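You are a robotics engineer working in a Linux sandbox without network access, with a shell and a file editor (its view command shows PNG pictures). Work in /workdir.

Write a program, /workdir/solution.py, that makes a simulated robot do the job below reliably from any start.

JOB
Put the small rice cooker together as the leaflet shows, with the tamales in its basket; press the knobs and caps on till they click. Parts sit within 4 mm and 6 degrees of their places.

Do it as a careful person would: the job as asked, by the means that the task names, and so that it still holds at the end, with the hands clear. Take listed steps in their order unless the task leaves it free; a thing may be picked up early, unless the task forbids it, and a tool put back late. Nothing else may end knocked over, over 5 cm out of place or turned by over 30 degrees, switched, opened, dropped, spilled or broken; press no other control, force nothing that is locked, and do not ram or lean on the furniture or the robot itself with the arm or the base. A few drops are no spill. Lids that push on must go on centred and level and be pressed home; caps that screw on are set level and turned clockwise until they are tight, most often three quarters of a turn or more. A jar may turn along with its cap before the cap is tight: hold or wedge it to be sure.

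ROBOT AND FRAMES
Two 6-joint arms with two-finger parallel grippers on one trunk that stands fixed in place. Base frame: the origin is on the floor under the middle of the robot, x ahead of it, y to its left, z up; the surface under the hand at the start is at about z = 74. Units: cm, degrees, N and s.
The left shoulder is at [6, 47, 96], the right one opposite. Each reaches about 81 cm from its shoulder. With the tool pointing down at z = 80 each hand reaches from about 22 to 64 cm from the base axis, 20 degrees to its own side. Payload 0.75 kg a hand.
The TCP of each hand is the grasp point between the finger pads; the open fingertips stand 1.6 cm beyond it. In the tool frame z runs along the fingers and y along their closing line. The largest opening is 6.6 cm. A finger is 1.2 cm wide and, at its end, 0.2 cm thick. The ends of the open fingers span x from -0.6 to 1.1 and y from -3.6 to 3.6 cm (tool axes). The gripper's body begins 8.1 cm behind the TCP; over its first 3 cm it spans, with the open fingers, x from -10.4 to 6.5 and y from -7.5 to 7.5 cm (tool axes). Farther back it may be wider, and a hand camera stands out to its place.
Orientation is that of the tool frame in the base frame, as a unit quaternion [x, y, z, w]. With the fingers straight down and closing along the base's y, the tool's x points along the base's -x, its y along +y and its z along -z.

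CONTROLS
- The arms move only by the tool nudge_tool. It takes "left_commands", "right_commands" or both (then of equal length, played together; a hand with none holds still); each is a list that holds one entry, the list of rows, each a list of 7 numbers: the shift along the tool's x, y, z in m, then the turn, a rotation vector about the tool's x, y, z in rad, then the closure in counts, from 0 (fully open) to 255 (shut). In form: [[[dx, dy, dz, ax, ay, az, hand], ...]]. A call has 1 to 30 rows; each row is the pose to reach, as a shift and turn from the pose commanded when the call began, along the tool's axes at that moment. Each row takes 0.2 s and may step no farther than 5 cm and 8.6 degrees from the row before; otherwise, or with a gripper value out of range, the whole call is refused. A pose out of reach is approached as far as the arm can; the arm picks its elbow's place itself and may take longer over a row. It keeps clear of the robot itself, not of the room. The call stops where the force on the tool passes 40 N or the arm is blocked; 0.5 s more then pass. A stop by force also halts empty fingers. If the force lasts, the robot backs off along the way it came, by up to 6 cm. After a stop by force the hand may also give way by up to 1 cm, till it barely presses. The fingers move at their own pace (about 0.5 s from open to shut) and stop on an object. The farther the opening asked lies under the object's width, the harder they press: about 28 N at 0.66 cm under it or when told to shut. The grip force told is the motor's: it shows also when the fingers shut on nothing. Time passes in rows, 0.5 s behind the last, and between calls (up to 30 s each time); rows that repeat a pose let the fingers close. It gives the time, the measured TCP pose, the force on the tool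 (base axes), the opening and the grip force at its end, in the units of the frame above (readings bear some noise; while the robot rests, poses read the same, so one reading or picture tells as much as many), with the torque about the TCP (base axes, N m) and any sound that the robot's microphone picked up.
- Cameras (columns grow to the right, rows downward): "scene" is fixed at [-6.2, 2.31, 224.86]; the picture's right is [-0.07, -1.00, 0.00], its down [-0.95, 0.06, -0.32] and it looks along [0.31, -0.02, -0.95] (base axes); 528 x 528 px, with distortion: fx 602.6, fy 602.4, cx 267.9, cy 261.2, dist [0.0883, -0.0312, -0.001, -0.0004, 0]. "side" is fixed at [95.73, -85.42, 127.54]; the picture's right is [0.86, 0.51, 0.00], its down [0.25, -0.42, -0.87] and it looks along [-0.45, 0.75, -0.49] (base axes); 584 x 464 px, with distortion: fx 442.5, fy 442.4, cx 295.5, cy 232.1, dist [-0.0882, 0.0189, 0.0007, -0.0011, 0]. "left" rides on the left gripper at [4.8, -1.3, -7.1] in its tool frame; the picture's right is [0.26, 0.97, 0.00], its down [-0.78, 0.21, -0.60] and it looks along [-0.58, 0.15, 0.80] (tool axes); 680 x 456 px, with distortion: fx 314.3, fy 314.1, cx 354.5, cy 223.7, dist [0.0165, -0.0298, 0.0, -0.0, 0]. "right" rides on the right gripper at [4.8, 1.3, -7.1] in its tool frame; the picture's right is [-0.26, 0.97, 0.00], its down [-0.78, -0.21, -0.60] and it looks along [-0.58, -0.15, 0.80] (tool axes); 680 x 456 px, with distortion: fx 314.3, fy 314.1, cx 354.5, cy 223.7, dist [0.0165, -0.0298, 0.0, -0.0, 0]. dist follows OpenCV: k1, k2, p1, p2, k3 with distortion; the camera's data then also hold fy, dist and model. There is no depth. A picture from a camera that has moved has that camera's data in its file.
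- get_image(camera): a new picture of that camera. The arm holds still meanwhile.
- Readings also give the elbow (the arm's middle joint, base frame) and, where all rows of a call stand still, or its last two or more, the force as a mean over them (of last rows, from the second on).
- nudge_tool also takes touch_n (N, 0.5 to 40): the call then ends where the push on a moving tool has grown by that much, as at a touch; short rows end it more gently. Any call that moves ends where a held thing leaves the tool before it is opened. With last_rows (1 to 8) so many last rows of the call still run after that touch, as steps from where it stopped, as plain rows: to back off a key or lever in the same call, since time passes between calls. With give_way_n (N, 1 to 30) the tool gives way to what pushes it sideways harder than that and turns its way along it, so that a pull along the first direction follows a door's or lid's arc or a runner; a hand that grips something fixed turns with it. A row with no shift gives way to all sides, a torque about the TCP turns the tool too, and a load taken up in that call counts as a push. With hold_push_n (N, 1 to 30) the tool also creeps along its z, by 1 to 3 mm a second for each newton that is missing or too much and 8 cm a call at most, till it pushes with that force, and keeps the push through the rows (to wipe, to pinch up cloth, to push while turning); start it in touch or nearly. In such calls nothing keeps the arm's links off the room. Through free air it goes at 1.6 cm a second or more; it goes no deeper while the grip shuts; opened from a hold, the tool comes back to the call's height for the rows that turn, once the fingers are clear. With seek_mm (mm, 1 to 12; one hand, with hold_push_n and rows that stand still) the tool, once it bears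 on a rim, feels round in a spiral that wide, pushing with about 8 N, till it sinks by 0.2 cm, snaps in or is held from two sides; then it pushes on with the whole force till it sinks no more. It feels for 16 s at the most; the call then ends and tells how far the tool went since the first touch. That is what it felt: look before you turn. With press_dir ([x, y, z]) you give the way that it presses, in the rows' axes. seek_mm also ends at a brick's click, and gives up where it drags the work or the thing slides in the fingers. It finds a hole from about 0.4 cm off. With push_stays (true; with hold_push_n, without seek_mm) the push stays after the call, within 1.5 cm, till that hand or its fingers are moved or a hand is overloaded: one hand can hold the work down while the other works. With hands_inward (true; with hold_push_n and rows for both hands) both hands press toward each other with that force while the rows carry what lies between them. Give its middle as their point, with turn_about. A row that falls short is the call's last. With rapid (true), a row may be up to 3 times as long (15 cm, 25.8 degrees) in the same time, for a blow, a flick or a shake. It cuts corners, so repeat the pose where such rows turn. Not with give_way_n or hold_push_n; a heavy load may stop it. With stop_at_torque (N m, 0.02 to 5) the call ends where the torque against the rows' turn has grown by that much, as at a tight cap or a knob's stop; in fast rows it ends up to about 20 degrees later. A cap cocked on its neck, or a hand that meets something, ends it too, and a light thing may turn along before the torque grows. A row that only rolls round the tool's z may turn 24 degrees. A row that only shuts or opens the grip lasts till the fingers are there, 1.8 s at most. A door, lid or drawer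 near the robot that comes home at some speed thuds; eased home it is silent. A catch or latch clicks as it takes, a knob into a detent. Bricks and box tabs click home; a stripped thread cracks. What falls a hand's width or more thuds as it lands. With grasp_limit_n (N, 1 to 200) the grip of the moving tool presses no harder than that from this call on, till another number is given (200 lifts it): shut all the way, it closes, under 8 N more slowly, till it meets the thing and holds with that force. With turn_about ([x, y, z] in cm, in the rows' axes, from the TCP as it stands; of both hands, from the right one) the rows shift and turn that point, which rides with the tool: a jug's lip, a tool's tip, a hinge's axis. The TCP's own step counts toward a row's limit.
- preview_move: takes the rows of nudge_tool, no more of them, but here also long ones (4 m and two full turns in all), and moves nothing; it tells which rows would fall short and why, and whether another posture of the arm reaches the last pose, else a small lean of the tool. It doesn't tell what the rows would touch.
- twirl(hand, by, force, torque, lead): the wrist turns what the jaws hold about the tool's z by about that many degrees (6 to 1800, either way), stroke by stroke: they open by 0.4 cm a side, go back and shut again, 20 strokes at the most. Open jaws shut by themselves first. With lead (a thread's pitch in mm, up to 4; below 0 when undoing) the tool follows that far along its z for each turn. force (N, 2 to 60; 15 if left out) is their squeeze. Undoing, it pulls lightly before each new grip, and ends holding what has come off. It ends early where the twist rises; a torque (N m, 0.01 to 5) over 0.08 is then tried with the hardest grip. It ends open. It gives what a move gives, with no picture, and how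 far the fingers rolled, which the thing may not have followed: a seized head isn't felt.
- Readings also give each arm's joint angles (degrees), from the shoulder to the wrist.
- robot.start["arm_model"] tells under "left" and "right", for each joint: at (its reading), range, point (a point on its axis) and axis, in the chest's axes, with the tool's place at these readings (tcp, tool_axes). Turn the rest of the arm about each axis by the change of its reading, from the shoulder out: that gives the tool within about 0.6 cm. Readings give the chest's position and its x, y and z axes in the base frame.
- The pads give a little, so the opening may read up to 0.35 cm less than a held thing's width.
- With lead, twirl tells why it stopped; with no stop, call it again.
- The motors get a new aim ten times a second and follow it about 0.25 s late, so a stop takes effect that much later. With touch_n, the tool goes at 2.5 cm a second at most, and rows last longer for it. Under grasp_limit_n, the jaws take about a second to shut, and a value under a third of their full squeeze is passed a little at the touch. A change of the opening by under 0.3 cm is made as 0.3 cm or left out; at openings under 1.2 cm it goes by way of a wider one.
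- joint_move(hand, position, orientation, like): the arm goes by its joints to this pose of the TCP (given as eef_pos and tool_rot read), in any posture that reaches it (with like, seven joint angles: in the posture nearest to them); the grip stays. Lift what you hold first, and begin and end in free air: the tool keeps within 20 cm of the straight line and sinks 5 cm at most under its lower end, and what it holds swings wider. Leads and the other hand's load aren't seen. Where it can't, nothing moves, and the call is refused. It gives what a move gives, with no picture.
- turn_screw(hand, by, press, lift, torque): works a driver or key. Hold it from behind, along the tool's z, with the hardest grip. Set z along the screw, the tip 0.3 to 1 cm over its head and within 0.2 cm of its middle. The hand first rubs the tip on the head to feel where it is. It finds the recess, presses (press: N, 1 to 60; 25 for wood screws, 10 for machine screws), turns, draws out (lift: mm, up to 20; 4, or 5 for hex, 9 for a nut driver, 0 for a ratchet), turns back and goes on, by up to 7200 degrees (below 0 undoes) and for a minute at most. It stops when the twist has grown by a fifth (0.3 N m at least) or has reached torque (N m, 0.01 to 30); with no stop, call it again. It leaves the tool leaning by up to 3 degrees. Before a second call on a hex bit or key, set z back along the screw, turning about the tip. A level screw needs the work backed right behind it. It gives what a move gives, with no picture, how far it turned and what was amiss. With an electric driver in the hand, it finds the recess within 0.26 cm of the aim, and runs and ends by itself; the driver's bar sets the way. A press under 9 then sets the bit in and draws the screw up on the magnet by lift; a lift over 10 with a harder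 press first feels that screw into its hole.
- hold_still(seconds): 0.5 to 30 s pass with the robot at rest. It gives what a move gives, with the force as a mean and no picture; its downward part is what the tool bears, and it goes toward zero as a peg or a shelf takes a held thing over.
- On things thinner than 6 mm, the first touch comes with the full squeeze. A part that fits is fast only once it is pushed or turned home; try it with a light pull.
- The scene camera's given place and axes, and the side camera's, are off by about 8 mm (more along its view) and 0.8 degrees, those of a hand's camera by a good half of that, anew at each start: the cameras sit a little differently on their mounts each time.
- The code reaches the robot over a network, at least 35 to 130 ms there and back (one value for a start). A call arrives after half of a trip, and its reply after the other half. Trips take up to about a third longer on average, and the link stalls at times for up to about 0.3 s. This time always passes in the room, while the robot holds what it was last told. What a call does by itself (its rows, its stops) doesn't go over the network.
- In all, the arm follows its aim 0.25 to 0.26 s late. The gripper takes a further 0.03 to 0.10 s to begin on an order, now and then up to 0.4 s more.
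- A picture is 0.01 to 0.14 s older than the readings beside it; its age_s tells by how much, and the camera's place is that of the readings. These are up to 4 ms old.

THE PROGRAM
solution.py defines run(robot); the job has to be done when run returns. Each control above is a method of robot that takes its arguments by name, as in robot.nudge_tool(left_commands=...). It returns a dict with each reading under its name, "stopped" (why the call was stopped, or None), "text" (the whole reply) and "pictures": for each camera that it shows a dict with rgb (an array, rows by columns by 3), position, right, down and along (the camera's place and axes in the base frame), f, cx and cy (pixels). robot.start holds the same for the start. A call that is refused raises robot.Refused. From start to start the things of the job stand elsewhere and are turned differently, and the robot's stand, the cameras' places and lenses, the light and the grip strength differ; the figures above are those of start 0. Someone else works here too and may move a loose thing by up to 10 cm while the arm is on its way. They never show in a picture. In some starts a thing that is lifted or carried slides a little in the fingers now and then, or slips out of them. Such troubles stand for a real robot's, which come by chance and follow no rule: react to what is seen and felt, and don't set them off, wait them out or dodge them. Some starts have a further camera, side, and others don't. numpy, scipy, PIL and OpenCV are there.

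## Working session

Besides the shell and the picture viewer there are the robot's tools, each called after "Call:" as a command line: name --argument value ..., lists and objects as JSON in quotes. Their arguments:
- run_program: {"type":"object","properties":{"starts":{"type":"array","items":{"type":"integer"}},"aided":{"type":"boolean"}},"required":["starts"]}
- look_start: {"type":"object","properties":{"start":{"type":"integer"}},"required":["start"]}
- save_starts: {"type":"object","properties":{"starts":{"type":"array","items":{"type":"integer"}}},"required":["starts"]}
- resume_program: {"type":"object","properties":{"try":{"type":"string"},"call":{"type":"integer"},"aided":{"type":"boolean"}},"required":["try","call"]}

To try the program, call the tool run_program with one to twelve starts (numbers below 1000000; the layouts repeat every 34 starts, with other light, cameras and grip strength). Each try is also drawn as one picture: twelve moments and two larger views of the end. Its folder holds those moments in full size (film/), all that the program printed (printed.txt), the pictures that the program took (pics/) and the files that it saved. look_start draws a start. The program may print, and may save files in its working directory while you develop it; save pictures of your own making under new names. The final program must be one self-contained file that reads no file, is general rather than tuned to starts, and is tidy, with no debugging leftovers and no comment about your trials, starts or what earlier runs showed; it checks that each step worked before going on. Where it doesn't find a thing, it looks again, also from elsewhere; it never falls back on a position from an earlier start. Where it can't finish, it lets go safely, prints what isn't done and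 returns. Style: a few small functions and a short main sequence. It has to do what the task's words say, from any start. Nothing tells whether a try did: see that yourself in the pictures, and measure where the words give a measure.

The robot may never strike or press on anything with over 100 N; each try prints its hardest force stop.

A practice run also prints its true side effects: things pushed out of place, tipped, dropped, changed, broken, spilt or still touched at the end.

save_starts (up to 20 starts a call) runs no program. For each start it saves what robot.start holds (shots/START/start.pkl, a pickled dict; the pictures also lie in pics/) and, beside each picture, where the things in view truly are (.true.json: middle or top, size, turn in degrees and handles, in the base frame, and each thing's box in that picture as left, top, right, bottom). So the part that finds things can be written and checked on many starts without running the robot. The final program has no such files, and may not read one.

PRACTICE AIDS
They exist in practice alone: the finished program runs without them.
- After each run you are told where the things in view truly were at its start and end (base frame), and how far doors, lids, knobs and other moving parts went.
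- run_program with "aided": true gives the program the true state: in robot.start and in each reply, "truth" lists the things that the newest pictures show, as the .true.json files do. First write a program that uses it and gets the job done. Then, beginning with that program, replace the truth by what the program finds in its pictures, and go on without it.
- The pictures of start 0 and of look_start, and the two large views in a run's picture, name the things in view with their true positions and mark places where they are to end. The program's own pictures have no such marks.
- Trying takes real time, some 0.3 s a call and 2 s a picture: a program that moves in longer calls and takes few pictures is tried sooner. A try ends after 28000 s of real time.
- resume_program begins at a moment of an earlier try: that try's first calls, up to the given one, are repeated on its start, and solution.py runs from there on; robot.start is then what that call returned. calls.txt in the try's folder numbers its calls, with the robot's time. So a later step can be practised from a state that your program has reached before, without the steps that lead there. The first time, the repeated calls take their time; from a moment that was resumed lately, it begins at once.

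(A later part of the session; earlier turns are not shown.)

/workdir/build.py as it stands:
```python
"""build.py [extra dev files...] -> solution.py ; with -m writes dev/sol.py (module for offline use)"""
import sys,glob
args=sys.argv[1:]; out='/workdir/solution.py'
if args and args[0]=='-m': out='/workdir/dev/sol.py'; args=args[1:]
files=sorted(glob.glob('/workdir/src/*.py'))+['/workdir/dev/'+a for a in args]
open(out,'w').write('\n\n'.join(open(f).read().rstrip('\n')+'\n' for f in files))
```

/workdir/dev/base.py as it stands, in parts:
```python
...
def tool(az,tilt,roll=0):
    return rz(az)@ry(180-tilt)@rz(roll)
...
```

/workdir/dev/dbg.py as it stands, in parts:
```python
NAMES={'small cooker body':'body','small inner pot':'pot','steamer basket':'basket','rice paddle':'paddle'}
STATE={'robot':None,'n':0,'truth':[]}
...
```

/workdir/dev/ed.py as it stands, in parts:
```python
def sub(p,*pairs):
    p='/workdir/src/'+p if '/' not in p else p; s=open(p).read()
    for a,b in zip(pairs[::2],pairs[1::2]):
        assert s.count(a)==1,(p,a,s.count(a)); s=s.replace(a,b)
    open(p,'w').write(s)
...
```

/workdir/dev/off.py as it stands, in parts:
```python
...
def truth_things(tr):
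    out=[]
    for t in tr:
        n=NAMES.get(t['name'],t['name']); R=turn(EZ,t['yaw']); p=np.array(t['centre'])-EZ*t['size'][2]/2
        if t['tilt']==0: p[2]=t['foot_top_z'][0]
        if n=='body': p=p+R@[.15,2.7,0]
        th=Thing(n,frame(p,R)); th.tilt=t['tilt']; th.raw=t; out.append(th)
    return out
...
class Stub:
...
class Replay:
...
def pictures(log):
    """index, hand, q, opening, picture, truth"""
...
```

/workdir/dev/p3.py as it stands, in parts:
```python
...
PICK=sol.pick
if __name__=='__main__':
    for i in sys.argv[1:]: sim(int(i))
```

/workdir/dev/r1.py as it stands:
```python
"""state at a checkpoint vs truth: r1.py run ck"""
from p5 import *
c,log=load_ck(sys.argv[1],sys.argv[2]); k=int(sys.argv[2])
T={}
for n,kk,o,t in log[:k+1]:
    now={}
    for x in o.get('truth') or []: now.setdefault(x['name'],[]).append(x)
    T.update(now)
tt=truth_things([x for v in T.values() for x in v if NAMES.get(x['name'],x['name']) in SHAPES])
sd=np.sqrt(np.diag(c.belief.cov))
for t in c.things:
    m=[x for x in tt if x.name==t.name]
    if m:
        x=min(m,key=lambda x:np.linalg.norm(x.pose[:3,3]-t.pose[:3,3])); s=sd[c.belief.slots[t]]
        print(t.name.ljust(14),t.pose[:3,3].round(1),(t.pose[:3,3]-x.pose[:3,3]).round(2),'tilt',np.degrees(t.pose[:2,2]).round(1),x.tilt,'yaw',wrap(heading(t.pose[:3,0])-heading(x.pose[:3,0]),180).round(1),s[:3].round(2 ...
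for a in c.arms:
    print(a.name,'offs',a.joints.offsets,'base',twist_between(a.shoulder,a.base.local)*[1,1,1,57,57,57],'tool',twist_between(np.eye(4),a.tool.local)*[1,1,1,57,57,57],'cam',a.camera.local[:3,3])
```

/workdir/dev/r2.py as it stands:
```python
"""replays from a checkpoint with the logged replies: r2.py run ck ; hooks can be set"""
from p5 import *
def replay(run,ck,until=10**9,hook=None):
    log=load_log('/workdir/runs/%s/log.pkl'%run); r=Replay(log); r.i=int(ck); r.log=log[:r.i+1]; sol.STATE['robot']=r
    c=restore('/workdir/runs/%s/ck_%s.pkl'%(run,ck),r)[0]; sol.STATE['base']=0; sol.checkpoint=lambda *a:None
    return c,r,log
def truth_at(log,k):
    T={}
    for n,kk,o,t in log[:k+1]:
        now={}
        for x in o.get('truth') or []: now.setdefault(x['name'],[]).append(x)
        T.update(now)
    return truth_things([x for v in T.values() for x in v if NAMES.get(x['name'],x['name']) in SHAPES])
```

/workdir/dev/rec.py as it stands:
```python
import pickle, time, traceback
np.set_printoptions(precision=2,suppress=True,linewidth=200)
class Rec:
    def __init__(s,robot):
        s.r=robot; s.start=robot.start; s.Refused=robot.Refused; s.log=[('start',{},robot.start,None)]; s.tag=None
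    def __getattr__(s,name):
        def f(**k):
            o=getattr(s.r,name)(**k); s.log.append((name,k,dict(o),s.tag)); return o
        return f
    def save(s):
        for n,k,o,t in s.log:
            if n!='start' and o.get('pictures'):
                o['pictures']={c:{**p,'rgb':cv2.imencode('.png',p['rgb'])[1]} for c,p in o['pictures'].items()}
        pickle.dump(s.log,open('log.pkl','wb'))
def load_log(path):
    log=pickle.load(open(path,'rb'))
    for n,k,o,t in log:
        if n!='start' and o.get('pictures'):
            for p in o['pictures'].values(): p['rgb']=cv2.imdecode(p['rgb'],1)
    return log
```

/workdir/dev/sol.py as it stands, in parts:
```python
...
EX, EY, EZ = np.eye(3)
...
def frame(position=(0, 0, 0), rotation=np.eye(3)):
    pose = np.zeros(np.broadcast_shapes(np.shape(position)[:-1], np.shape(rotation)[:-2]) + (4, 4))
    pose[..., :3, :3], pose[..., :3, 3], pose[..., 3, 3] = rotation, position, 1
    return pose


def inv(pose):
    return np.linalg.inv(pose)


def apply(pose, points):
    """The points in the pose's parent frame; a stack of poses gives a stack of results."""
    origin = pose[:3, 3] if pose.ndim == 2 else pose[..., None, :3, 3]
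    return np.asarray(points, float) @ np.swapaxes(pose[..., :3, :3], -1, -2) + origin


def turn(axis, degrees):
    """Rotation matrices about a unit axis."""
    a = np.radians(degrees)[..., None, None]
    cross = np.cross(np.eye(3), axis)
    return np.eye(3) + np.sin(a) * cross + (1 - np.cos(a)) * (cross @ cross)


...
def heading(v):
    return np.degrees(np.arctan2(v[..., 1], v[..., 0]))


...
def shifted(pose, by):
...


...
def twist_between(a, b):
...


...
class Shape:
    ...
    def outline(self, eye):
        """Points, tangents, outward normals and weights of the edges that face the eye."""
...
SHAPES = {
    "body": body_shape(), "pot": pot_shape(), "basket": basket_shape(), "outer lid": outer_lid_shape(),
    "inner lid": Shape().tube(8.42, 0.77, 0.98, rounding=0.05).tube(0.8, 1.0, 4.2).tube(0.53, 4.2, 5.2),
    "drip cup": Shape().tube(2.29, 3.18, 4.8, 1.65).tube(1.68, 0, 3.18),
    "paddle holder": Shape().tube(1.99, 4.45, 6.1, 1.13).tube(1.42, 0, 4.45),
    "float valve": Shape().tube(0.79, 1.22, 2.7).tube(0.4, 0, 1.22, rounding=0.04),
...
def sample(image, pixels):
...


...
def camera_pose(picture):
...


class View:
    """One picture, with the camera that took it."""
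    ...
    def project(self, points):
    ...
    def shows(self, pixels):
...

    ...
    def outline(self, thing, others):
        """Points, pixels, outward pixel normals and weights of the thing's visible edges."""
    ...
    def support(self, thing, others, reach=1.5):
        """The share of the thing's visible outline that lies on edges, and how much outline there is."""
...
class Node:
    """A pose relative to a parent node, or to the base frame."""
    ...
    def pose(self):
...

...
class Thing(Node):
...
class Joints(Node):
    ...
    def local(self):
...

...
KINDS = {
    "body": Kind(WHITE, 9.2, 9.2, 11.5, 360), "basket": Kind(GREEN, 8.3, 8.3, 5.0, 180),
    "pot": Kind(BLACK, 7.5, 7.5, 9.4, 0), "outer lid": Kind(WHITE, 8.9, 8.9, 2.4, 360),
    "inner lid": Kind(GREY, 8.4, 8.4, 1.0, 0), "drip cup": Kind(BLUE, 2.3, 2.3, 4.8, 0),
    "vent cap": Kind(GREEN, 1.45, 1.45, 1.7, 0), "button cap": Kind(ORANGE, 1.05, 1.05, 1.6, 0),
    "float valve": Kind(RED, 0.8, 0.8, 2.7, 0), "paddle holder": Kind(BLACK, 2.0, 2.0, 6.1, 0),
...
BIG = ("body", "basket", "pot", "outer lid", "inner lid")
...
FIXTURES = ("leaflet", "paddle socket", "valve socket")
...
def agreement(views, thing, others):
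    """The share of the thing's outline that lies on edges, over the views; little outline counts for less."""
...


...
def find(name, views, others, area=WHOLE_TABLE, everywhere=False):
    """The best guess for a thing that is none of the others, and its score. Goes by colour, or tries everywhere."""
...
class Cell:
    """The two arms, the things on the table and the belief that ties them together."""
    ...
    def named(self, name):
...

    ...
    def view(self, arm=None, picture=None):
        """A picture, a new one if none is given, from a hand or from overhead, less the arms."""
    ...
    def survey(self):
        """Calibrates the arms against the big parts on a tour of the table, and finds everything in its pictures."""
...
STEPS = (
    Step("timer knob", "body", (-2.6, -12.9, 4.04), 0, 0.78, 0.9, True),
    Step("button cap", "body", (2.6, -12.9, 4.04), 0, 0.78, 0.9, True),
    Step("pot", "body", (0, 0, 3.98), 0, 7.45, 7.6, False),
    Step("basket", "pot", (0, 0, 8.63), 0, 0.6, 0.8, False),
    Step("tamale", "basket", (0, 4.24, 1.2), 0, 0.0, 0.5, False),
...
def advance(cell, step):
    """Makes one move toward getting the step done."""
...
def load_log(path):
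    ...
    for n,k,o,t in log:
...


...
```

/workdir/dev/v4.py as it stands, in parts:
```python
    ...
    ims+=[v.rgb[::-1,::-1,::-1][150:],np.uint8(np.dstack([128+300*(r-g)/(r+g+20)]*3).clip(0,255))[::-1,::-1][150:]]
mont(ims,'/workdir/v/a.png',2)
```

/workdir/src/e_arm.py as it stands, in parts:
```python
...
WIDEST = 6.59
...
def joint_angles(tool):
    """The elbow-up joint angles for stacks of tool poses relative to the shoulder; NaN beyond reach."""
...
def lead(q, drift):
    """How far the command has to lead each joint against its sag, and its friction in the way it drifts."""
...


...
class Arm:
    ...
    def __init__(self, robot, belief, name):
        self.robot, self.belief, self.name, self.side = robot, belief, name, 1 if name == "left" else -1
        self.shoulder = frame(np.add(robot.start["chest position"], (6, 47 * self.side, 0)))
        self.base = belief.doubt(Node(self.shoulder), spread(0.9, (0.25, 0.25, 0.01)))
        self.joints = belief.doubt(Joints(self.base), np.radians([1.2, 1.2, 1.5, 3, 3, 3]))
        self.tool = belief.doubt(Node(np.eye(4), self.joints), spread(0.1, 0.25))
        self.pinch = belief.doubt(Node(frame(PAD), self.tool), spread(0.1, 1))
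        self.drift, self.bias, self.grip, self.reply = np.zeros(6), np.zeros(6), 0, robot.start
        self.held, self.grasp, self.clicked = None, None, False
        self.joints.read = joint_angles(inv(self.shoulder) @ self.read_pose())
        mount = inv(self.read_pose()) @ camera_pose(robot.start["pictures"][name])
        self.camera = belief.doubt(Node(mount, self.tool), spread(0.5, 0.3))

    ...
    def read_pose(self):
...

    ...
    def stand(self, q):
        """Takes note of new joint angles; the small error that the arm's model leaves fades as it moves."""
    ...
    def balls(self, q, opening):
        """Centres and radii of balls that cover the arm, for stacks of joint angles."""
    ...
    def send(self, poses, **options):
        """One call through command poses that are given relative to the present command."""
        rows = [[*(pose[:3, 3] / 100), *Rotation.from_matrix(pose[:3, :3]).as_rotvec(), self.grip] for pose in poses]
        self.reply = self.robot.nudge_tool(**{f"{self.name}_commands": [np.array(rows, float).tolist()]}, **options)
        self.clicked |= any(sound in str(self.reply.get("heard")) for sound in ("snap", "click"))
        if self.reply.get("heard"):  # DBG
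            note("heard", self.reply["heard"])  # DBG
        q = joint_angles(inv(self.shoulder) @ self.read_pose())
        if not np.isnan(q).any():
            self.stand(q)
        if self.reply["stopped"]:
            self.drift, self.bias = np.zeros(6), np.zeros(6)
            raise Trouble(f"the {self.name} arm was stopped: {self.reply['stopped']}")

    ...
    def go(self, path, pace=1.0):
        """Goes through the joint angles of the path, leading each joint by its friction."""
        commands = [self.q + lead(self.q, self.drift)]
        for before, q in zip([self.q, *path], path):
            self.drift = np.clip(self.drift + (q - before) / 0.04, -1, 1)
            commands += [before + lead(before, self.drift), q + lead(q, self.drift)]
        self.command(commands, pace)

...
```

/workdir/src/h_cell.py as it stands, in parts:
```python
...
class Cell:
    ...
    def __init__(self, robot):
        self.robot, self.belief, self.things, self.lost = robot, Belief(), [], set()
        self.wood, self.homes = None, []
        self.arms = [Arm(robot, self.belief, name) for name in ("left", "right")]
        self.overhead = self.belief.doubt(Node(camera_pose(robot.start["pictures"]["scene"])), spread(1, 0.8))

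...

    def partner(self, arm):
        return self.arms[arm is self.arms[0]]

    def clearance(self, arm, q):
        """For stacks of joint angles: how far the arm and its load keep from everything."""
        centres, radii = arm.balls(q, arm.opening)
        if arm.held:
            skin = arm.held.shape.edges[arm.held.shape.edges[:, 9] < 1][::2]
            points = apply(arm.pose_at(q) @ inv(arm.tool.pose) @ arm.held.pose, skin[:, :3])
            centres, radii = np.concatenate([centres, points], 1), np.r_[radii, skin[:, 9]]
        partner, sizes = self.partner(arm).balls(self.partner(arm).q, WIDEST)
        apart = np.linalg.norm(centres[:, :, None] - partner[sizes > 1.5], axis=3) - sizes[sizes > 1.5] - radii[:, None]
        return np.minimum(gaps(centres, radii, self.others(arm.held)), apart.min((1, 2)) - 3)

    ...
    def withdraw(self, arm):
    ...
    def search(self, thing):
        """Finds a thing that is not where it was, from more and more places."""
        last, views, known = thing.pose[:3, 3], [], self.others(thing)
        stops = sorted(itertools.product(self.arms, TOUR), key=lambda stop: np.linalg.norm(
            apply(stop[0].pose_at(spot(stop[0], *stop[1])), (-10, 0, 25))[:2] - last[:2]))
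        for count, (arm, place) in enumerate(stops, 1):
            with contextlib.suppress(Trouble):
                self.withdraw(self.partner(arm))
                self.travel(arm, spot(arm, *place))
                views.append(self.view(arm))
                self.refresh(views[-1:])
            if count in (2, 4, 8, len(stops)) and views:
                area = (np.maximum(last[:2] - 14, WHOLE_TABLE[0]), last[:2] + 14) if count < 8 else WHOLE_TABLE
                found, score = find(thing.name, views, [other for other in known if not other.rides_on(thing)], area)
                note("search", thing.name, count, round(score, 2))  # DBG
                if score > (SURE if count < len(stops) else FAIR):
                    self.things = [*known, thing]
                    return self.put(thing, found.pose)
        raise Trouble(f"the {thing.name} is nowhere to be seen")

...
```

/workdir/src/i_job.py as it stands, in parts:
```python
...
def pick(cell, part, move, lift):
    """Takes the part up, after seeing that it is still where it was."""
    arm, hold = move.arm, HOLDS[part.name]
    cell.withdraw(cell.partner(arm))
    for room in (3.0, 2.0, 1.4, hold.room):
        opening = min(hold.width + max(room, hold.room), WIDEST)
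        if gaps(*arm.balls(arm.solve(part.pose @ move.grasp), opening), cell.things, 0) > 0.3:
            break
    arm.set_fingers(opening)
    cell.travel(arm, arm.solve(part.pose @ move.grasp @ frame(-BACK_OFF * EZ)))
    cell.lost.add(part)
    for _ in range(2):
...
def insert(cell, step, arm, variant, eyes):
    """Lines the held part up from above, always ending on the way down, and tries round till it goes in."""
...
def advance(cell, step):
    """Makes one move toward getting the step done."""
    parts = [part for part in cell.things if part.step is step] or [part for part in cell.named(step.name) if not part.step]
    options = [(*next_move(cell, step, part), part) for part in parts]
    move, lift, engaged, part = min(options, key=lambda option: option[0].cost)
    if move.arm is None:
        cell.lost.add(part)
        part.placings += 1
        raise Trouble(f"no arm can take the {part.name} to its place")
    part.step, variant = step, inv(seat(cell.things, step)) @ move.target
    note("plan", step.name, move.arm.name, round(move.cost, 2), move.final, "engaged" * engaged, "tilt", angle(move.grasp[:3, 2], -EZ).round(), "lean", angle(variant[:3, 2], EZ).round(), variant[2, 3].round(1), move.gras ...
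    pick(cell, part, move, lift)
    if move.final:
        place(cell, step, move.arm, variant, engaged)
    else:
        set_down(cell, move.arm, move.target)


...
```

```bash
cd /workdir; cat > dev/r3.py <<'E'
from r2 import *
import os; os.chdir('/tmp')
c,r,log=replay('014_start57',144)
sol.check=lambda tag,*a:print(tag)
def state(tag,views):
    B=c.named('basket')[0]; body=c.named('body')[0]; part=c.arms[1].held or B
    print('  ',tag.ljust(16),*[np.round([v.support(t,c.things)[0] for t in (body,B,part)],2) for v in views],'body',body.pose[:3,3],'B',B.pose[:3,3],heading((inv(body.pose)@B.pose)[:3,0]).round(1),*[apply(a.tool.pose@inv(a.base.pose@a.joints.local),[0,0,0])*0+a.tool.pose[:3,3]-(a.base.pose@a.joints.local)[:3,3] for a in c.arms])
TR,RF=c.track,c.refresh
def tr(v,t):
    if r.i>155: state('before',v)
    s=TR(v,t)
    if r.i>155: state('track '+t.name,v)
    return s
def rf(v):
    RF(v)
    if r.i>155: state('refresh',v)
c.track,c.refresh=tr,rf
try: advance(c,STEPS[4])
except Exception as e: traceback.print_exc()
E
cd dev; python r3.py 2>&1 | cut -c1-220 | awk '!/before/ || prev!~/track/ {print} {prev=$0}'
```

```text
[144] plan tamale right 3.21 True  tilt 35.0 lean 7.0 0.1 -0.3
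pick
pick
[152] grip 2.7 3.9 [0.01 0.13 0.09]
held
   before           [0.   0.41 0.76] [0.32 0.35 0.44] body [50.39 -1.52 73.83] B [50.24 -1.68 86.38] 179.8 [ 0.   -0.01  0.  ] [-0. -0. -0.]
   track body       [0.   0.5  0.76] [0.73 0.69 0.39] body [50.44 -1.54 73.84] B [50.3  -1.7  86.38] 179.8 [-0.08  0.02 -0.06] [-0. -0. -0.]
   track basket     [0.   0.63 0.76] [0.73 0.7  0.67] body [50.49 -1.54 73.84] B [50.38 -1.72 86.39] 179.9 [-0.07  0.03 -0.05] [-0.09 -0.   -0.09]
[159] cooker 0.71 0.68
   before           [0.   0.63 0.76] [0.73 0.7  0.67] body [50.49 -1.54 73.84] B [50.38 -1.72 86.39] 179.9 [-0.07  0.03 -0.05] [-0.09 -0.   -0.09]
   track tamale     [0.   0.63 0.75] [0.73 0.7  0.69] body [50.49 -1.53 73.84] B [50.38 -1.72 86.39] 180.0 [-0.07  0.04 -0.05] [-0.09 -0.03 -0.08]
   refresh          [0.   0.62 0.75] [0.74 0.68 0.66] body [50.54 -1.6  73.86] B [50.44 -1.78 86.42] 179.9 [-0.09  0.07 -0.12] [-0.06 -0.07 -0.07]
held
over
   before           [0.   0.62 0.75] [0.5  0.58 0.37] body [50.54 -1.6  73.86] B [50.44 -1.78 86.42] 179.9 [-0.09  0.07 -0.12] [-0.05 -0.06 -0.07]
   track body       [0.   0.4  0.75] [0.72 0.63 0.37] body [50.44 -1.55 73.86] B [50.35 -1.74 86.42] 179.9 [-0.09  0.06 -0.12] [-0.05 -0.07 -0.06]
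   track basket     [0.   0.47 0.76] [0.72 0.64 0.39] body [50.44 -1.55 73.86] B [50.33 -1.72 86.41] 178.2 [-0.09  0.06 -0.11] [-0.07 -0.06 -0.06]
[162] cooker 0.7 0.62
   before           [0.   0.47 0.76] [0.72 0.64 0.39] body [50.44 -1.55 73.86] B [50.33 -1.72 86.41] 178.2 [-0.09  0.06 -0.11] [-0.07 -0.06 -0.06]
   track tamale     [0.   0.47 0.75] [0.72 0.64 0.38] body [50.44 -1.55 73.86] B [50.33 -1.72 86.41] 178.2 [-0.09  0.07 -0.11] [-0.08 -0.07 -0.06]
   refresh          [0.   0.45 0.75] [0.74 0.66 0.43] body [50.42 -1.53 73.86] B [50.32 -1.71 86.42] 178.1 [-0.09  0.07 -0.12] [-0.07 -0.08 -0.06]
held
over
down
   before           [0.   0.42 0.68] [0.41 0.46 0.06] body [50.42 -1.53 73.86] B [50.32 -1.71 86.42] 178.1 [-0.09  0.07 -0.12] [-0.07 -0.07 -0.06]
   track body       [0.   0.3  0.68] [0.69 0.61 0.06] body [50.31 -1.47 73.85] B [50.22 -1.66 86.41] 178.1 [-0.09  0.07 -0.11] [-0.07 -0.07 -0.06]
   track basket     [0.   0.31 0.68] [0.71 0.63 0.06] body [50.3  -1.47 73.85] B [50.17 -1.63 86.41] 177.8 [-0.09  0.07 -0.11] [-0.07 -0.07 -0.05]
[166] cooker 0.67 0.61
   before           [0.   0.31 0.68] [0.71 0.63 0.06] body [50.3  -1.47 73.85] B [50.17 -1.63 86.41] 177.8 [-0.09  0.07 -0.11] [-0.07 -0.07 -0.05]
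   track tamale     [0.   0.31 0.68] [0.71 0.63 0.23] body [50.3  -1.47 73.85] B [50.17 -1.63 86.41] 177.7 [-0.1   0.07 -0.11] [-0.08 -0.05 -0.06]
   refresh          [0.   0.29 0.68] [0.72 0.62 0.22] body [50.26 -1.43 73.85] B [50.14 -1.61 86.4 ] 177.8 [-0.11  0.08 -0.1 ] [-0.08 -0.04 -0.06]
held
over
   before           [0.   0.33 0.59] [0.55 0.55 0.26] body [50.26 -1.43 73.85] B [50.14 -1.61 86.4 ] 177.8 [-0.11  0.08 -0.1 ] [-0.07 -0.04 -0.06]
   track body       [0.   0.36 0.59] [0.73 0.6  0.26] body [50.16 -1.39 73.84] B [50.06 -1.57 86.4 ] 177.8 [-0.11  0.08 -0.1 ] [-0.07 -0.04 -0.06]
   track basket     [0.   0.32 0.59] [0.73 0.62 0.26] body [50.16 -1.39 73.84] B [50.03 -1.56 86.39] 178.9 [-0.11  0.09 -0.09] [-0.07 -0.03 -0.06]
[170] cooker 0.71 0.59
   before           [0.   0.32 0.59] [0.73 0.62 0.26] body [50.16 -1.39 73.84] B [50.03 -1.56 86.39] 178.9 [-0.11  0.09 -0.09] [-0.07 -0.03 -0.06]
   track tamale     [0.   0.31 0.51] [0.74 0.62 0.28] body [50.16 -1.39 73.84] B [50.04 -1.56 86.39] 178.9 [-0.11  0.08 -0.09] [-0.07 -0.03 -0.06]
   refresh          [0.   0.31 0.49] [0.73 0.62 0.3 ] body [50.14 -1.36 73.83] B [50.03 -1.55 86.39] 179.1 [-0.12  0.09 -0.09] [-0.07 -0.02 -0.06]
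held
over
   before           [0.   0.37 0.37] [0.72 0.58 0.58] body [50.14 -1.36 73.83] B [50.03 -1.55 86.39] 179.1 [-0.12  0.09 -0.09] [-0.05 -0.01 -0.04]
   track body       [0.   0.33 0.33] [0.74 0.61 0.61] body [50.08 -1.35 73.83] B [49.98 -1.54 86.39] 179.1 [-0.12  0.09 -0.08] [-0.05 -0.01 -0.04]
   track basket     [0.   0.53 0.53] [0.74 0.58 0.58] body [50.11 -1.36 73.82] B [50.07 -1.55 86.37] 179.0 [-0.1   0.09 -0.08] [-0.21 -0.01 -0.01]
[174] cooker 0.72 0.56
   before           [0.   0.53 0.53] [0.74 0.58 0.58] body [50.11 -1.36 73.82] B [50.07 -1.55 86.37] 179.0 [-0.1   0.09 -0.08] [-0.21 -0.01 -0.01]
   track tamale     [0.15 0.54 0.54] [0.74 0.58 0.58] body [50.11 -1.36 73.82] B [50.05 -1.55 86.37] 179.1 [-0.1   0.1  -0.08] [-0.22 -0.02 -0.02]
placed
   refresh          [0.16 0.54 0.54] [0.74 0.59 0.59] body [50.11 -1.36 73.81] B [50.05 -1.55 86.36] 179.0 [-0.09  0.1  -0.08] [-0.24 -0.01 -0.03]
final
```

```bash
cd /workdir; cat > dev/r5.py <<'E'
from r2 import *
log=load_log('/workdir/runs/014_start57/log.pkl'); c=Cell(Stub(log)); D=[]
M={a.name:a.camera.local.copy() for a in c.arms}
lastown={}
for i,(n,k,o,t) in enumerate(log):
    if n!='get_image':
        last=o
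        for h in('left','right'):
            if n=='start' or h+'_commands' in k: lastown[h]=o
    elif k['camera']!='scene':
        h=k['camera']; p=o['pictures'][h]; T=camera_pose(p)@inv(M[h])
        f=lambda r:twist_between(frame(r[h+'_eef_pos'],Rotation.from_quat(r[h+'_tool_rot']).as_matrix()),T)*[1,1,1,57.3,57.3,57.3]
        if i>140: print(i,h[0],f(last),f(lastown[h]),p.get('age_s'))
print({k:v for k,v in p.items() if k!='rgb'},o.keys(),last[h+'_eef_pos'],last[h+'_tool_rot'])
E
cd dev; python r5.py 2>&1 | cut -c1-420
```

```text
143 r [-0.04 -0.03 -0.01  0.03  0.05  0.07] [-0.04 -0.03 -0.01  0.03  0.05  0.07] 0.032
144 l [-0.03  0.05  0.02  0.05 -0.05 -0.01] [ 0.23 -0.05  0.19 -0.23 -0.4   0.24] 0.051
149 r [-0.04 -0.03 -0.02 -0.12  0.01  0.04] [-0.04 -0.03 -0.02 -0.12  0.01  0.04] 0.04
151 r [-0.03 -0.03 -0.05 -0.03 -0.01  0.04] [-0.03 -0.03 -0.05 -0.03 -0.01  0.04] 0.021
154 r [-0.04 -0.04 -0.01 -0.01  0.01  0.01] [-0.04 -0.04 -0.01 -0.01  0.01  0.01] 0.016
158 r [-0.03 -0.04 -0.03 -0.04  0.02 -0.03] [ 0.05 -0.03 -0.02  0.06 -0.08  0.03] 0.025
159 l [-0.03 -0.    0.02  0.01 -0.13  0.01] [-0.03 -0.    0.02  0.01 -0.13  0.01] 0.034
161 r [ 0.   -0.01 -0.    0.04  0.02  0.08] [ 0.   -0.01 -0.    0.04  0.02  0.08] 0.023
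162 l [-0.02  0.07  0.03  0.04 -0.08  0.  ] [ 0.06  0.01  0.08 -0.07 -0.27  0.03] 0.021
165 r [-0.01 -0.01 -0.02  0.04  0.06  0.06] [-0.01 -0.01 -0.02  0.04  0.06  0.06] 0.032
166 l [-0.01  0.07  0.   -0.07 -0.01  0.08] [ 0.16  0.01  0.14 -0.16 -0.38  0.1 ] 0.027
169 r [-0.02 -0.   -0.02 -0.06  0.1   0.04] [-0.02 -0.   -0.02 -0.06  0.1   0.04] 0.027
170 l [-0.01  0.05  0.    0.04 -0.07 -0.01] [ 0.22 -0.01  0.16 -0.22 -0.44  0.15] 0.036
173 r [-0.03 -0.03 -0.01 -0.09  0.05  0.07] [-0.03 -0.03 -0.01 -0.09  0.05  0.07] 0.042
174 l [-0.02  0.08  0.05  0.01 -0.08  0.01] [ 0.26 -0.    0.19 -0.24 -0.45  0.17] 0.051
178 l [-0.02  0.06 -0.02  0.08 -0.12  0.04] [-0.02  0.06 -0.02  0.08 -0.12  0.04] 0.036
180 l [-0.01  0.05  0.01 -0.07 -0.09 -0.07] [-0.01  0.05  0.01 -0.07 -0.09 -0.07] 0.037
183 l [-0.    0.02  0.03  0.01 -0.09  0.03] [-0.    0.02  0.03  0.01 -0.09  0.03] 0.05
189 l [ 0.    0.03  0.01 -0.07 -0.09  0.09] [ 0.01 -0.03 -0.02 -0.16 -0.06 -0.08] 0.019
190 r [-0.02 -0.06 -0.01  0.09  0.    0.03] [-0.02 -0.06 -0.01  0.09  0.    0.03] 0.047
192 l [ 0.    0.04  0.05 -0.06 -0.07 -0.04] [ 0.    0.04  0.05 -0.06 -0.07 -0.04] 0.047
193 r [-0.   -0.02 -0.02 -0.01  0.09  0.06] [ 0.03 -0.04  0.05  0.11 -0.1   0.03] 0.018
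197 l [-0.01  0.05  0.06  0.01 -0.06  0.04] [-0.01  0.05  0.06  0.01 -0.06  0.04] 0.046
198 r [ 0.01 -0.    0.01  0.03  0.    0.03] [ 0.09 -0.    0.13  0.14 -0.19 -0.  ] 0.017
201 l [-0.03  0.05  0.03 -0.06 -0.02 -0.06] [-0.03  0.05  0.03 -0.06 -0.02 -0.06] 0.038
202 r [-0.01 -0.02  0.01  0.    0.07 -0.05] [ 0.12  0.02  0.16  0.15 -0.23 -0.01] 0.029
{'position': array([ 32.38, -29.71, 108.77]), 'right': array([-0.75,  0.65,  0.13]), 'down': array([0.35, 0.23, 0.91]), 'along': array([ 0.56,  0.72, -0.4 ]), 'f': 314.3, 'cx': 354.5, 'cy': 223.7, 'fy': 314.1, 'dist': array([ 0.02, -0.03,  0.  , -0.  ,  0.  ]), 'model': 'radial', 'age_s': 0.029} dict_keys(['stopped', 'text', 'taken', 'truth', 'pictures']) [37.13, -23.46, 105.03] [-0.496, 0.828, 0.135, 0.226]
```

```bash
cd /workdir; cat dev/ed.py; python - <<'E'
import sys; sys.path.insert(0,'dev')
from ed import *
sub('e_arm.py','''        self.held, self.grasp, self.clicked = None, None, False
        self.joints.read = joint_angles(inv(self.shoulder) @ self.read_pose())
''','''        self.partner, self.held, self.grasp, self.clicked = None, None, None, False
        self.joints.read = self.arrived = joint_angles(inv(self.shoulder) @ self.read_pose())
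''','''        self.reply = self.robot.nudge_tool(**{f"{self.name}_commands": [np.array(rows, float).tolist()]}, **options)
''','''        reply = self.robot.nudge_tool(**{f"{self.name}_commands": [np.array(rows, float).tolist()]}, **options)
        for arm in (self, self.partner):
            arm.reply = reply
            q = joint_angles(inv(arm.shoulder) @ arm.read_pose())
            if not np.isnan(q).any():
                arm.stand(q)
        self.arrived = self.q
''','''        q = joint_angles(inv(self.shoulder) @ self.read_pose())
        if not np.isnan(q).any():
            self.stand(q)
        if self.reply["stopped"]''','''        if self.reply["stopped"]''',
'commands = [self.q + lead(self.q, self.drift)]','commands = [self.arrived + lead(self.arrived, self.drift)]')
sub('h_cell.py','''        self.overhead = self.belief''','''        self.arms[0].partner, self.arms[1].partner = self.arms[::-1]
        self.overhead = self.belief''','''    def partner(self, arm):
        return self.arms[arm is self.arms[0]]

''','','self.partner(arm).balls(self.partner(arm).q, WIDEST)','arm.partner.balls(arm.partner.q, WIDEST)','self.withdraw(self.partner(arm))','self.withdraw(arm.partner)')
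import re
s=open('src/i_job.py').read().replace('cell.partner(arm)','arm.partner').replace('"engaged" * engaged','"engaged" * int(engaged)'); open('src/i_job.py','w').write(s)
E
grep -n "partner" src/*.py | head -20; for s in 39 53 57 52 55 43; do echo == $s $(grep find runs/014_start$s/printed.txt | awk '{$1="";$2="";print}' | tr '\n' ';' | tr -s ' '); done
```

```text
def sub(p,*pairs):
    p='/workdir/src/'+p if '/' not in p else p; s=open(p).read()
    for a,b in zip(pairs[::2],pairs[1::2]):
        assert s.count(a)==1,(p,a,s.count(a)); s=s.replace(a,b)
    open(p,'w').write(s)
def between(p,a,b,new):
    """replaces from the start of a up to the start of b"""
    p='/workdir/src/'+p; s=open(p).read(); i=s.index(a); j=s.index(b,i) if b else len(s)
    open(p,'w').write(s[:i]+new+s[j:])
src/e_arm.py:89:        self.partner, self.held, self.grasp, self.clicked = None, None, None, False
src/e_arm.py:129:        for arm in (self, self.partner):
src/h_cell.py:21:        self.arms[0].partner, self.arms[1].partner = self.arms[::-1]
src/h_cell.py:37:        partner, sizes = arm.partner.balls(arm.partner.q, WIDEST)
src/h_cell.py:38:        apart = np.linalg.norm(centres[:, :, None] - partner[sizes > 1.5], axis=3) - sizes[sizes > 1.5] - radii[:, None]
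src/h_cell.py:200:                self.withdraw(arm.partner)
src/i_job.py:89:    cell.withdraw(arm.partner)
src/i_job.py:254:    part, eyes = arm.held, [arm, arm.partner] if step.name in WATCHED else [arm]
== 39 body 0.67; basket 0.6; pot 0.64; outer lid 0.71; inner lid 0.51; leaflet 0.76; drip cup 0.63; vent cap 0.72; button cap 0.55; float valve 0.54; paddle holder 0.64; lid knob 0.56; paddle 0.65; timer knob 0.55; tamale 0.6; paddle socket 0.6; valve socket 0.59; tamale 0.62; tamale 0.36;
== 53 body 0.7; basket 0.52; pot 0.65; outer lid 0.71; inner lid 0.48; leaflet 0.75; drip cup 0.61; vent cap 0.63; button cap 0.65; float valve 0.56; paddle holder 0.69; lid knob 0.59; paddle 0.65; timer knob 0.56; tamale 0.67; paddle socket 0.53; valve socket 0.22; tamale 0.6; tamale 0.47;
== 57 body 0.69; basket 0.5; pot 0.7; outer lid 0.69; inner lid 0.54; leaflet 0.75; drip cup 0.59; vent cap 0.49; button cap 0.68; float valve 0.61; paddle holder 0.63; lid knob 0.61; paddle 0.66; timer knob 0.57; tamale 0.56; paddle socket 0.59; valve socket 0.68; tamale 0.59; tamale 0.35;
== 52 body 0.75; basket 0.59; pot 0.67; outer lid 0.74; inner lid 0.56; leaflet 0.76; drip cup 0.56; vent cap 0.7; button cap 0.5; float valve 0.61; paddle holder 0.65; lid knob 0.59; paddle 0.52; timer knob 0.58; tamale 0.61; paddle socket 0.5; valve socket 0.6; tamale 0.52; tamale 0.44;
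== 55 body 0.65; basket 0.61; pot 0.67; outer lid 0.66; inner lid 0.52; leaflet 0.74; drip cup 0.59; vent cap 0.54; button cap 0.67; float valve 0.5; paddle holder 0.62; lid knob 0.63; paddle 0.61; timer knob 0.59; tamale 0.53; paddle socket 0.57; valve socket 0.58; tamale 0.54; tamale 0.44;
== 43 body 0.64; basket 0.54; pot 0.5; outer lid 0.72; inner lid 0.46; leaflet 0.75; drip cup 0.6; vent cap 0.69; button cap 0.71; float valve 0.56; paddle holder 0.66; lid knob 0.62; paddle 0.46; timer knob 0.56; tamale 0.6; paddle socket 0.56; valve socket 0.66; tamale 0.55; tamale 0.27;
```

```bash
cd /workdir; cat > dev/s1.py <<'E'
"""crops of the tour pictures round a true thing: s1.py run name index"""
from r2 import *
run,name,k=sys.argv[1],sys.argv[2],int(sys.argv[3])
ck=min(int(f.split('_')[-1][:-4]) for f in glob.glob('/workdir/runs/%s/ck_*.pkl'%run))
c,r,log=replay(run,ck); T=truth_at(log,0); t=[x for x in T if x.name==name][k]; print(t.raw); out=[]
off=c.named('body')[0].pose[:3,3]-[x for x in T if x.name=='body'][0].pose[:3,3]; t.local=shifted(t.local,off)
for i,h,qs,last,pic,tr in pictures(log):
    if i<=ck:
        for a in c.arms: a.reply=last; a.joints.read=qs[a.name]; a.tool.local=np.eye(4)
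        v=c.view(c.arms[h=='right'],pic); p=v.project(t.pose[:3,3]+EZ)
        if v.shows(p):
            im=np.pad(v.rgb[:,:,::-1],((60,60),(60,60),(0,0)))[int(p[1]):int(p[1])+120,int(p[0]):int(p[0])+120]
            out.append(cv2.resize(im,None,fx=2.5,fy=2.5,interpolation=cv2.INTER_CUBIC)[::-1,::-1]); print(i,np.round(v.support(t,c.things),2))
while len(out)%4: out.append(out[0]*0)
cv2.imwrite('/workdir/v/a.png',np.vstack([np.hstack(out[i:i+4]) for i in range(0,len(out),4)]))
E
cd dev; python s1.py 014_start43 tamale 0
```

```text
{'name': 'tamale', 'centre': [31.2, 0.1, 75.1], 'size': [8.0, 2.8, 2.3], 'yaw': -59.0, 'tilt': 0, 'foot_top_z': [74.0, 76.3]}
8 [ 0.47 94.  ]
14 [ 0.52 89.  ]
18 [ 0.55 57.  ]
24 [ 0.11 98.  ]
30 [ 0.25 81.  ]
34 [ 0.28 48.  ]
```

View /workdir/v/a.png

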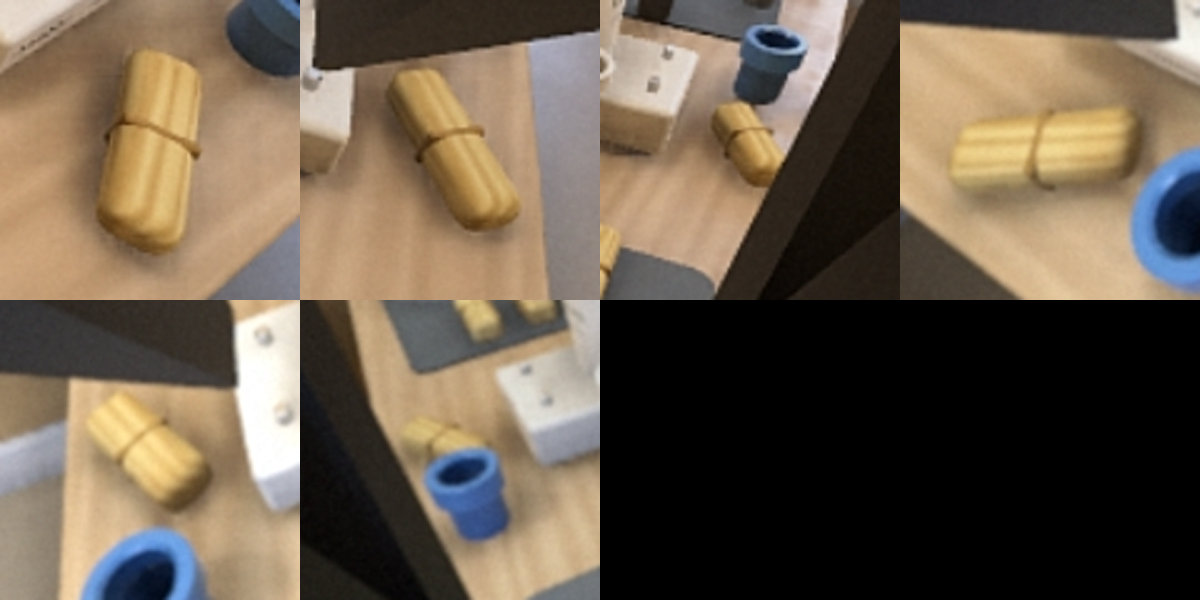

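```bash
cd /workdir; cat > dev/s2.py <<'E'
"""replays surveys and caches the calibrated views: s2.py runglob"""
from r2 import *
import os
class Done(Exception): pass
def cache(run):
    out='/workdir/dev/sv/%s.pkl'%run
    if os.path.exists(out): return
    log=load_log('/workdir/runs/%s/log.pkl'%run); r=Replay(log); sol.STATE['robot']=r; sol.note=lambda *a:None
    c=Cell(r); D=c.discover; got={}
    def disc(name,views,*a,**k):
        if name=='leaflet': got['v']=views; raise Done
        return D(name,views,*a,**k)
    c.discover=disc
    try: c.survey()
    except Done: pass
    V=[(cv2.imencode('.png',v.rgb)[1],cv2.imencode('.png',v.free)[1],v.pose,v.focal,v.centre,v.dist) for v in got['v']]
    T=[]
    for n,k,o,t in log[:r.i+1]:
        for x in o.get('truth') or []:
            if not any(y['name']==x['name'] and np.linalg.norm(np.subtract(x['centre'],y['centre']))<1 for y in T): T.append(x)
    pickle.dump((V,[(t.name,t.pose) for t in c.things],T),open(out,'wb')); print(run,r.i,len(T),flush=True)
def load(run):
    V,B,T=pickle.load(open('/workdir/dev/sv/%s.pkl'%run,'rb')); views=[]
    for rgb,free,pose,f,cc,dist in V:
        v=View(dict(rgb=cv2.imdecode(rgb,1),f=f[0],fy=f[1],cx=cc[0],cy=cc[1],dist=dist),Node(pose)); v.free=cv2.imdecode(free,0); views.append(v)
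    return views,[Thing(n,p) for n,p in B],truth_things([x for x in T if NAMES.get(x['name'],x['name']) in SHAPES])
RUNS=lambda g='*':sorted(os.path.basename(f)[:-4] for f in glob.glob('/workdir/dev/sv/%s.pkl'%g))
if __name__=='__main__':
    os.makedirs('/workdir/dev/sv',exist_ok=True)
    for g in sys.argv[1:]:
        for d in sorted(glob.glob('/workdir/runs/'+g)):
            try: cache(os.path.basename(d))
            except Exception as e: print(d,'failed',repr(e))
E
python build.py -m rec.py dbg.py; cd dev; export OMP_NUM_THREADS=1; (time python s2.py '013*' 2>&1 | tail -12) > /tmp/a.txt 2>&1 & python s2.py '014*' '012*' 2>&1 | tail -14; wait; cat /tmp/a.txt
```

```text
014_start39 37 16
014_start43 37 16
014_start52 37 16
014_start53 37 16
014_start55 37 16
014_start57 37 16
012_start0 37 16
012_start1 37 16
012_start18 37 16
012_start5 37 16
012_start8 37 16
012_start9 37 16
013_start11 37 16
013_start18 37 16
013_start19 37 16
013_start21 37 16
013_start23 37 16
013_start29 37 16
013_start30 37 16
013_start33 37 16
013_start5 37 16
013_start9 37 16

real	1m29.416s
user	1m20.977s
sys	0m2.840s
```

```bash
cd /workdir; cat > dev/s3.py <<'E'
"""features of true and false finds over the cached surveys"""
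from s2 import *
def feats(views,t,others):
    mid=t.pose[:3,3]+EZ; vs=sorted((v for v in views if v.shows(v.project(mid))),key=lambda v:np.linalg.norm(v.pose[:3,3]-mid)/v.focal[0])[:5]
    A=[]
    for v in vs:
        pts,px,n,w=v.outline(t,others); k=w==1
        if k.sum()>3:
            d=np.maximum(0.3*v.focal[0]/np.linalg.norm(pts[k]-v.pose[:3,3],axis=1),2.5)[:,None]; col=KINDS[t.name].colour
            L=[np.exp(-.5*np.square((sample(v.colours,px[k]+s*d*n[k])-col[0])/col[1]).sum(-1)) for s in(-1,1)]
            A.append(np.c_[L[0],L[1]])
    A=np.vstack(A) if A else np.zeros((1,2))
    return [agreement(vs,t,others),A[:,0].mean(),A[:,1].mean(),max([agreement([v],t,others) for v in vs],default=0),len(A)]
def one(run):
    views,things,T=load(run); out=[]
    off=[t for t in things if t.name=='body'][0].pose[:3,3]-[t for t in T if t.name=='body'][0].pose[:3,3]
    def rec(name,t,s):
        c=apply(t.pose,EZ*KINDS[name].height/2); e=min([np.linalg.norm(c-off-x.raw['centre']-(turn(EZ,x.raw['yaw'])@[.15,2.7,0])*(name=='body')) for x in T if x.name==name],default=0)
        out.append((run,name,e,s,*feats(views,t,things),t.pose[2,2],*c))
    for t in things: rec(t.name,t,0)
    t,s=find('leaflet',views,things,((64,-36),(86,50)),True); things.append(t)
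    for name in (*KINDS,'tamale','tamale'):
        if name not in BIG and name!='leaflet':
            t,s=find(name,views,things)
            if t: rec(name,t,s)
            if s>.25: things.append(t)
    for name in KINDS:
        if name not in FIXTURES:
            t,s=find(name,views,things)
            if t: rec(name,t,s); out[-1]=(run,name,99,*out[-1][3:])
    return out
if __name__=='__main__':
    k=int(sys.argv[1]); R=[]
    for run in RUNS()[k::2]: R+=one(run)
    pickle.dump(R,open('/tmp/feat%d.pkl'%k,'wb'))
E
cat > dev/s4.py <<'E'
import pickle,numpy as np
np.set_printoptions(precision=2,suppress=True,linewidth=200)
R=sum((pickle.load(open('/tmp/feat%d.pkl'%k,'rb')) for k in(0,1)),[])
for n in dict.fromkeys(r[1] for r in R):
    X=[r for r in R if r[1]==n]; G=np.array([r[4:9] for r in X if r[2]<1.5]); B=[r for r in X if r[2]>=1.5]
    print(n.ljust(13),len(G),'min',G.min(0),'med',np.median(G,0),'| false',*['(%s%.2f %.2f %.2f)'%('!'+r[0] if r[2]<99 else '',*r[4:7]) for r in sorted(B,key=lambda r:-r[4]-(r[2]<99))[:3]])
E
cd dev; export OMP_NUM_THREADS=1; time (python s3.py 0 & python s3.py 1; wait); python s4.py
```

```text
body          22 min [   0.57    0.44    0.23    0.68 1376.  ] med [   0.69    0.53    0.27    0.72 1565.5 ] | false (0.18 0.59 0.49) (0.17 0.62 0.54) (0.16 0.43 0.45)
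basket        22 min [  0.57   0.49   0.36   0.6  806.  ] med [  0.65   0.59   0.43   0.67 925.  ] | false
pot           22 min [  0.58   0.51   0.3    0.61 389.  ] med [  0.66   0.56   0.36   0.68 452.  ] | false (0.18 0.27 0.24) (0.14 0.27 0.27) (0.14 0.21 0.22)
outer lid     22 min [  0.63   0.45   0.16   0.7  774.  ] med [   0.68    0.51    0.25    0.74 1042.  ] | false (0.39 0.72 0.07) (0.36 0.43 0.05) (0.36 0.53 0.08)
real	5m28.660s
user	10m45.180s
sys	0m1.204s
Traceback (most recent call last):
  File "/workdir/dev/s4.py", line 6, in <module>
    print(n.ljust(13),len(G),'min',G.min(0),'med',np.median(G,0),'| false',*['(%s%.2f %.2f %.2f)'%('!'+r[0] if r[2]<99 else '',*r[4:7]) for r in sorted(B,key=lambda r:-r[4]-(r[2]<99))[:3]])
                                   ~~~~~^^^
ValueError: zero-size array to reduction operation minimum which has no identity
```

```bash
cd /workdir/dev; sed -i 's/r\[4:9\] for r in X if r\[2\]<1.5/r[4:8] for r in X if r[2]<2.2/; s/r\[2\]>=1.5/r[2]>=2.2/' s4.py; python s4.py 2>&1 | tail -11
```

```text
drip cup      22 min [0.55 0.43 0.09 0.56] med [0.59 0.52 0.14 0.68] | false (0.24 0.07 0.05) (0.23 0.05 0.04) (0.19 0.03 0.02)
vent cap      22 min [0.43 0.51 0.   0.54] med [0.65 0.6  0.   0.63] | false (0.36 0.00 0.00) (0.01 0.00 0.00)
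button cap    22 min [0.5  0.28 0.   0.54] med [0.6  0.48 0.   0.6 ] | false (0.42 0.01 0.02) (0.27 0.06 0.03) (0.24 0.12 0.10)
float valve   22 min [0.43 0.4  0.01 0.43] med [0.56 0.54 0.03 0.6 ] | false (0.30 0.06 0.05) (0.28 0.04 0.03) (0.28 0.03 0.02)
paddle holder 22 min [0.62 0.31 0.05 0.62] med [0.67 0.49 0.12 0.68] | false (0.26 0.07 0.05) (0.24 0.13 0.15) (0.22 0.24 0.12)
lid knob      22 min [0.49 0.41 0.06 0.49] med [0.6  0.56 0.21 0.6 ] | false (0.38 0.29 0.14) (0.35 0.28 0.15) (0.35 0.25 0.04)
paddle        22 min [0.44 0.2  0.01 0.49] med [0.53 0.41 0.03 0.58] | false (0.42 0.64 0.09) (0.39 0.57 0.12) (0.39 0.08 0.27)
timer knob    22 min [0.55 0.33 0.01 0.52] med [0.59 0.47 0.09 0.56] | false (0.67 0.28 0.00) (0.55 0.50 0.12) (0.49 0.42 0.04)
tamale        66 min [0.27 0.22 0.   0.39] med [0.54 0.36 0.   0.66] | false (0.33 0.04 0.04) (0.32 0.07 0.08) (0.31 0.00 0.06)
paddle socket 22 min [0.47 0.22 0.22 0.49] med [0.59 0.31 0.29 0.58] | false
valve socket  21 min [0.22 0.24 0.14 0.25] med [0.58 0.3  0.34 0.6 ] | false
```

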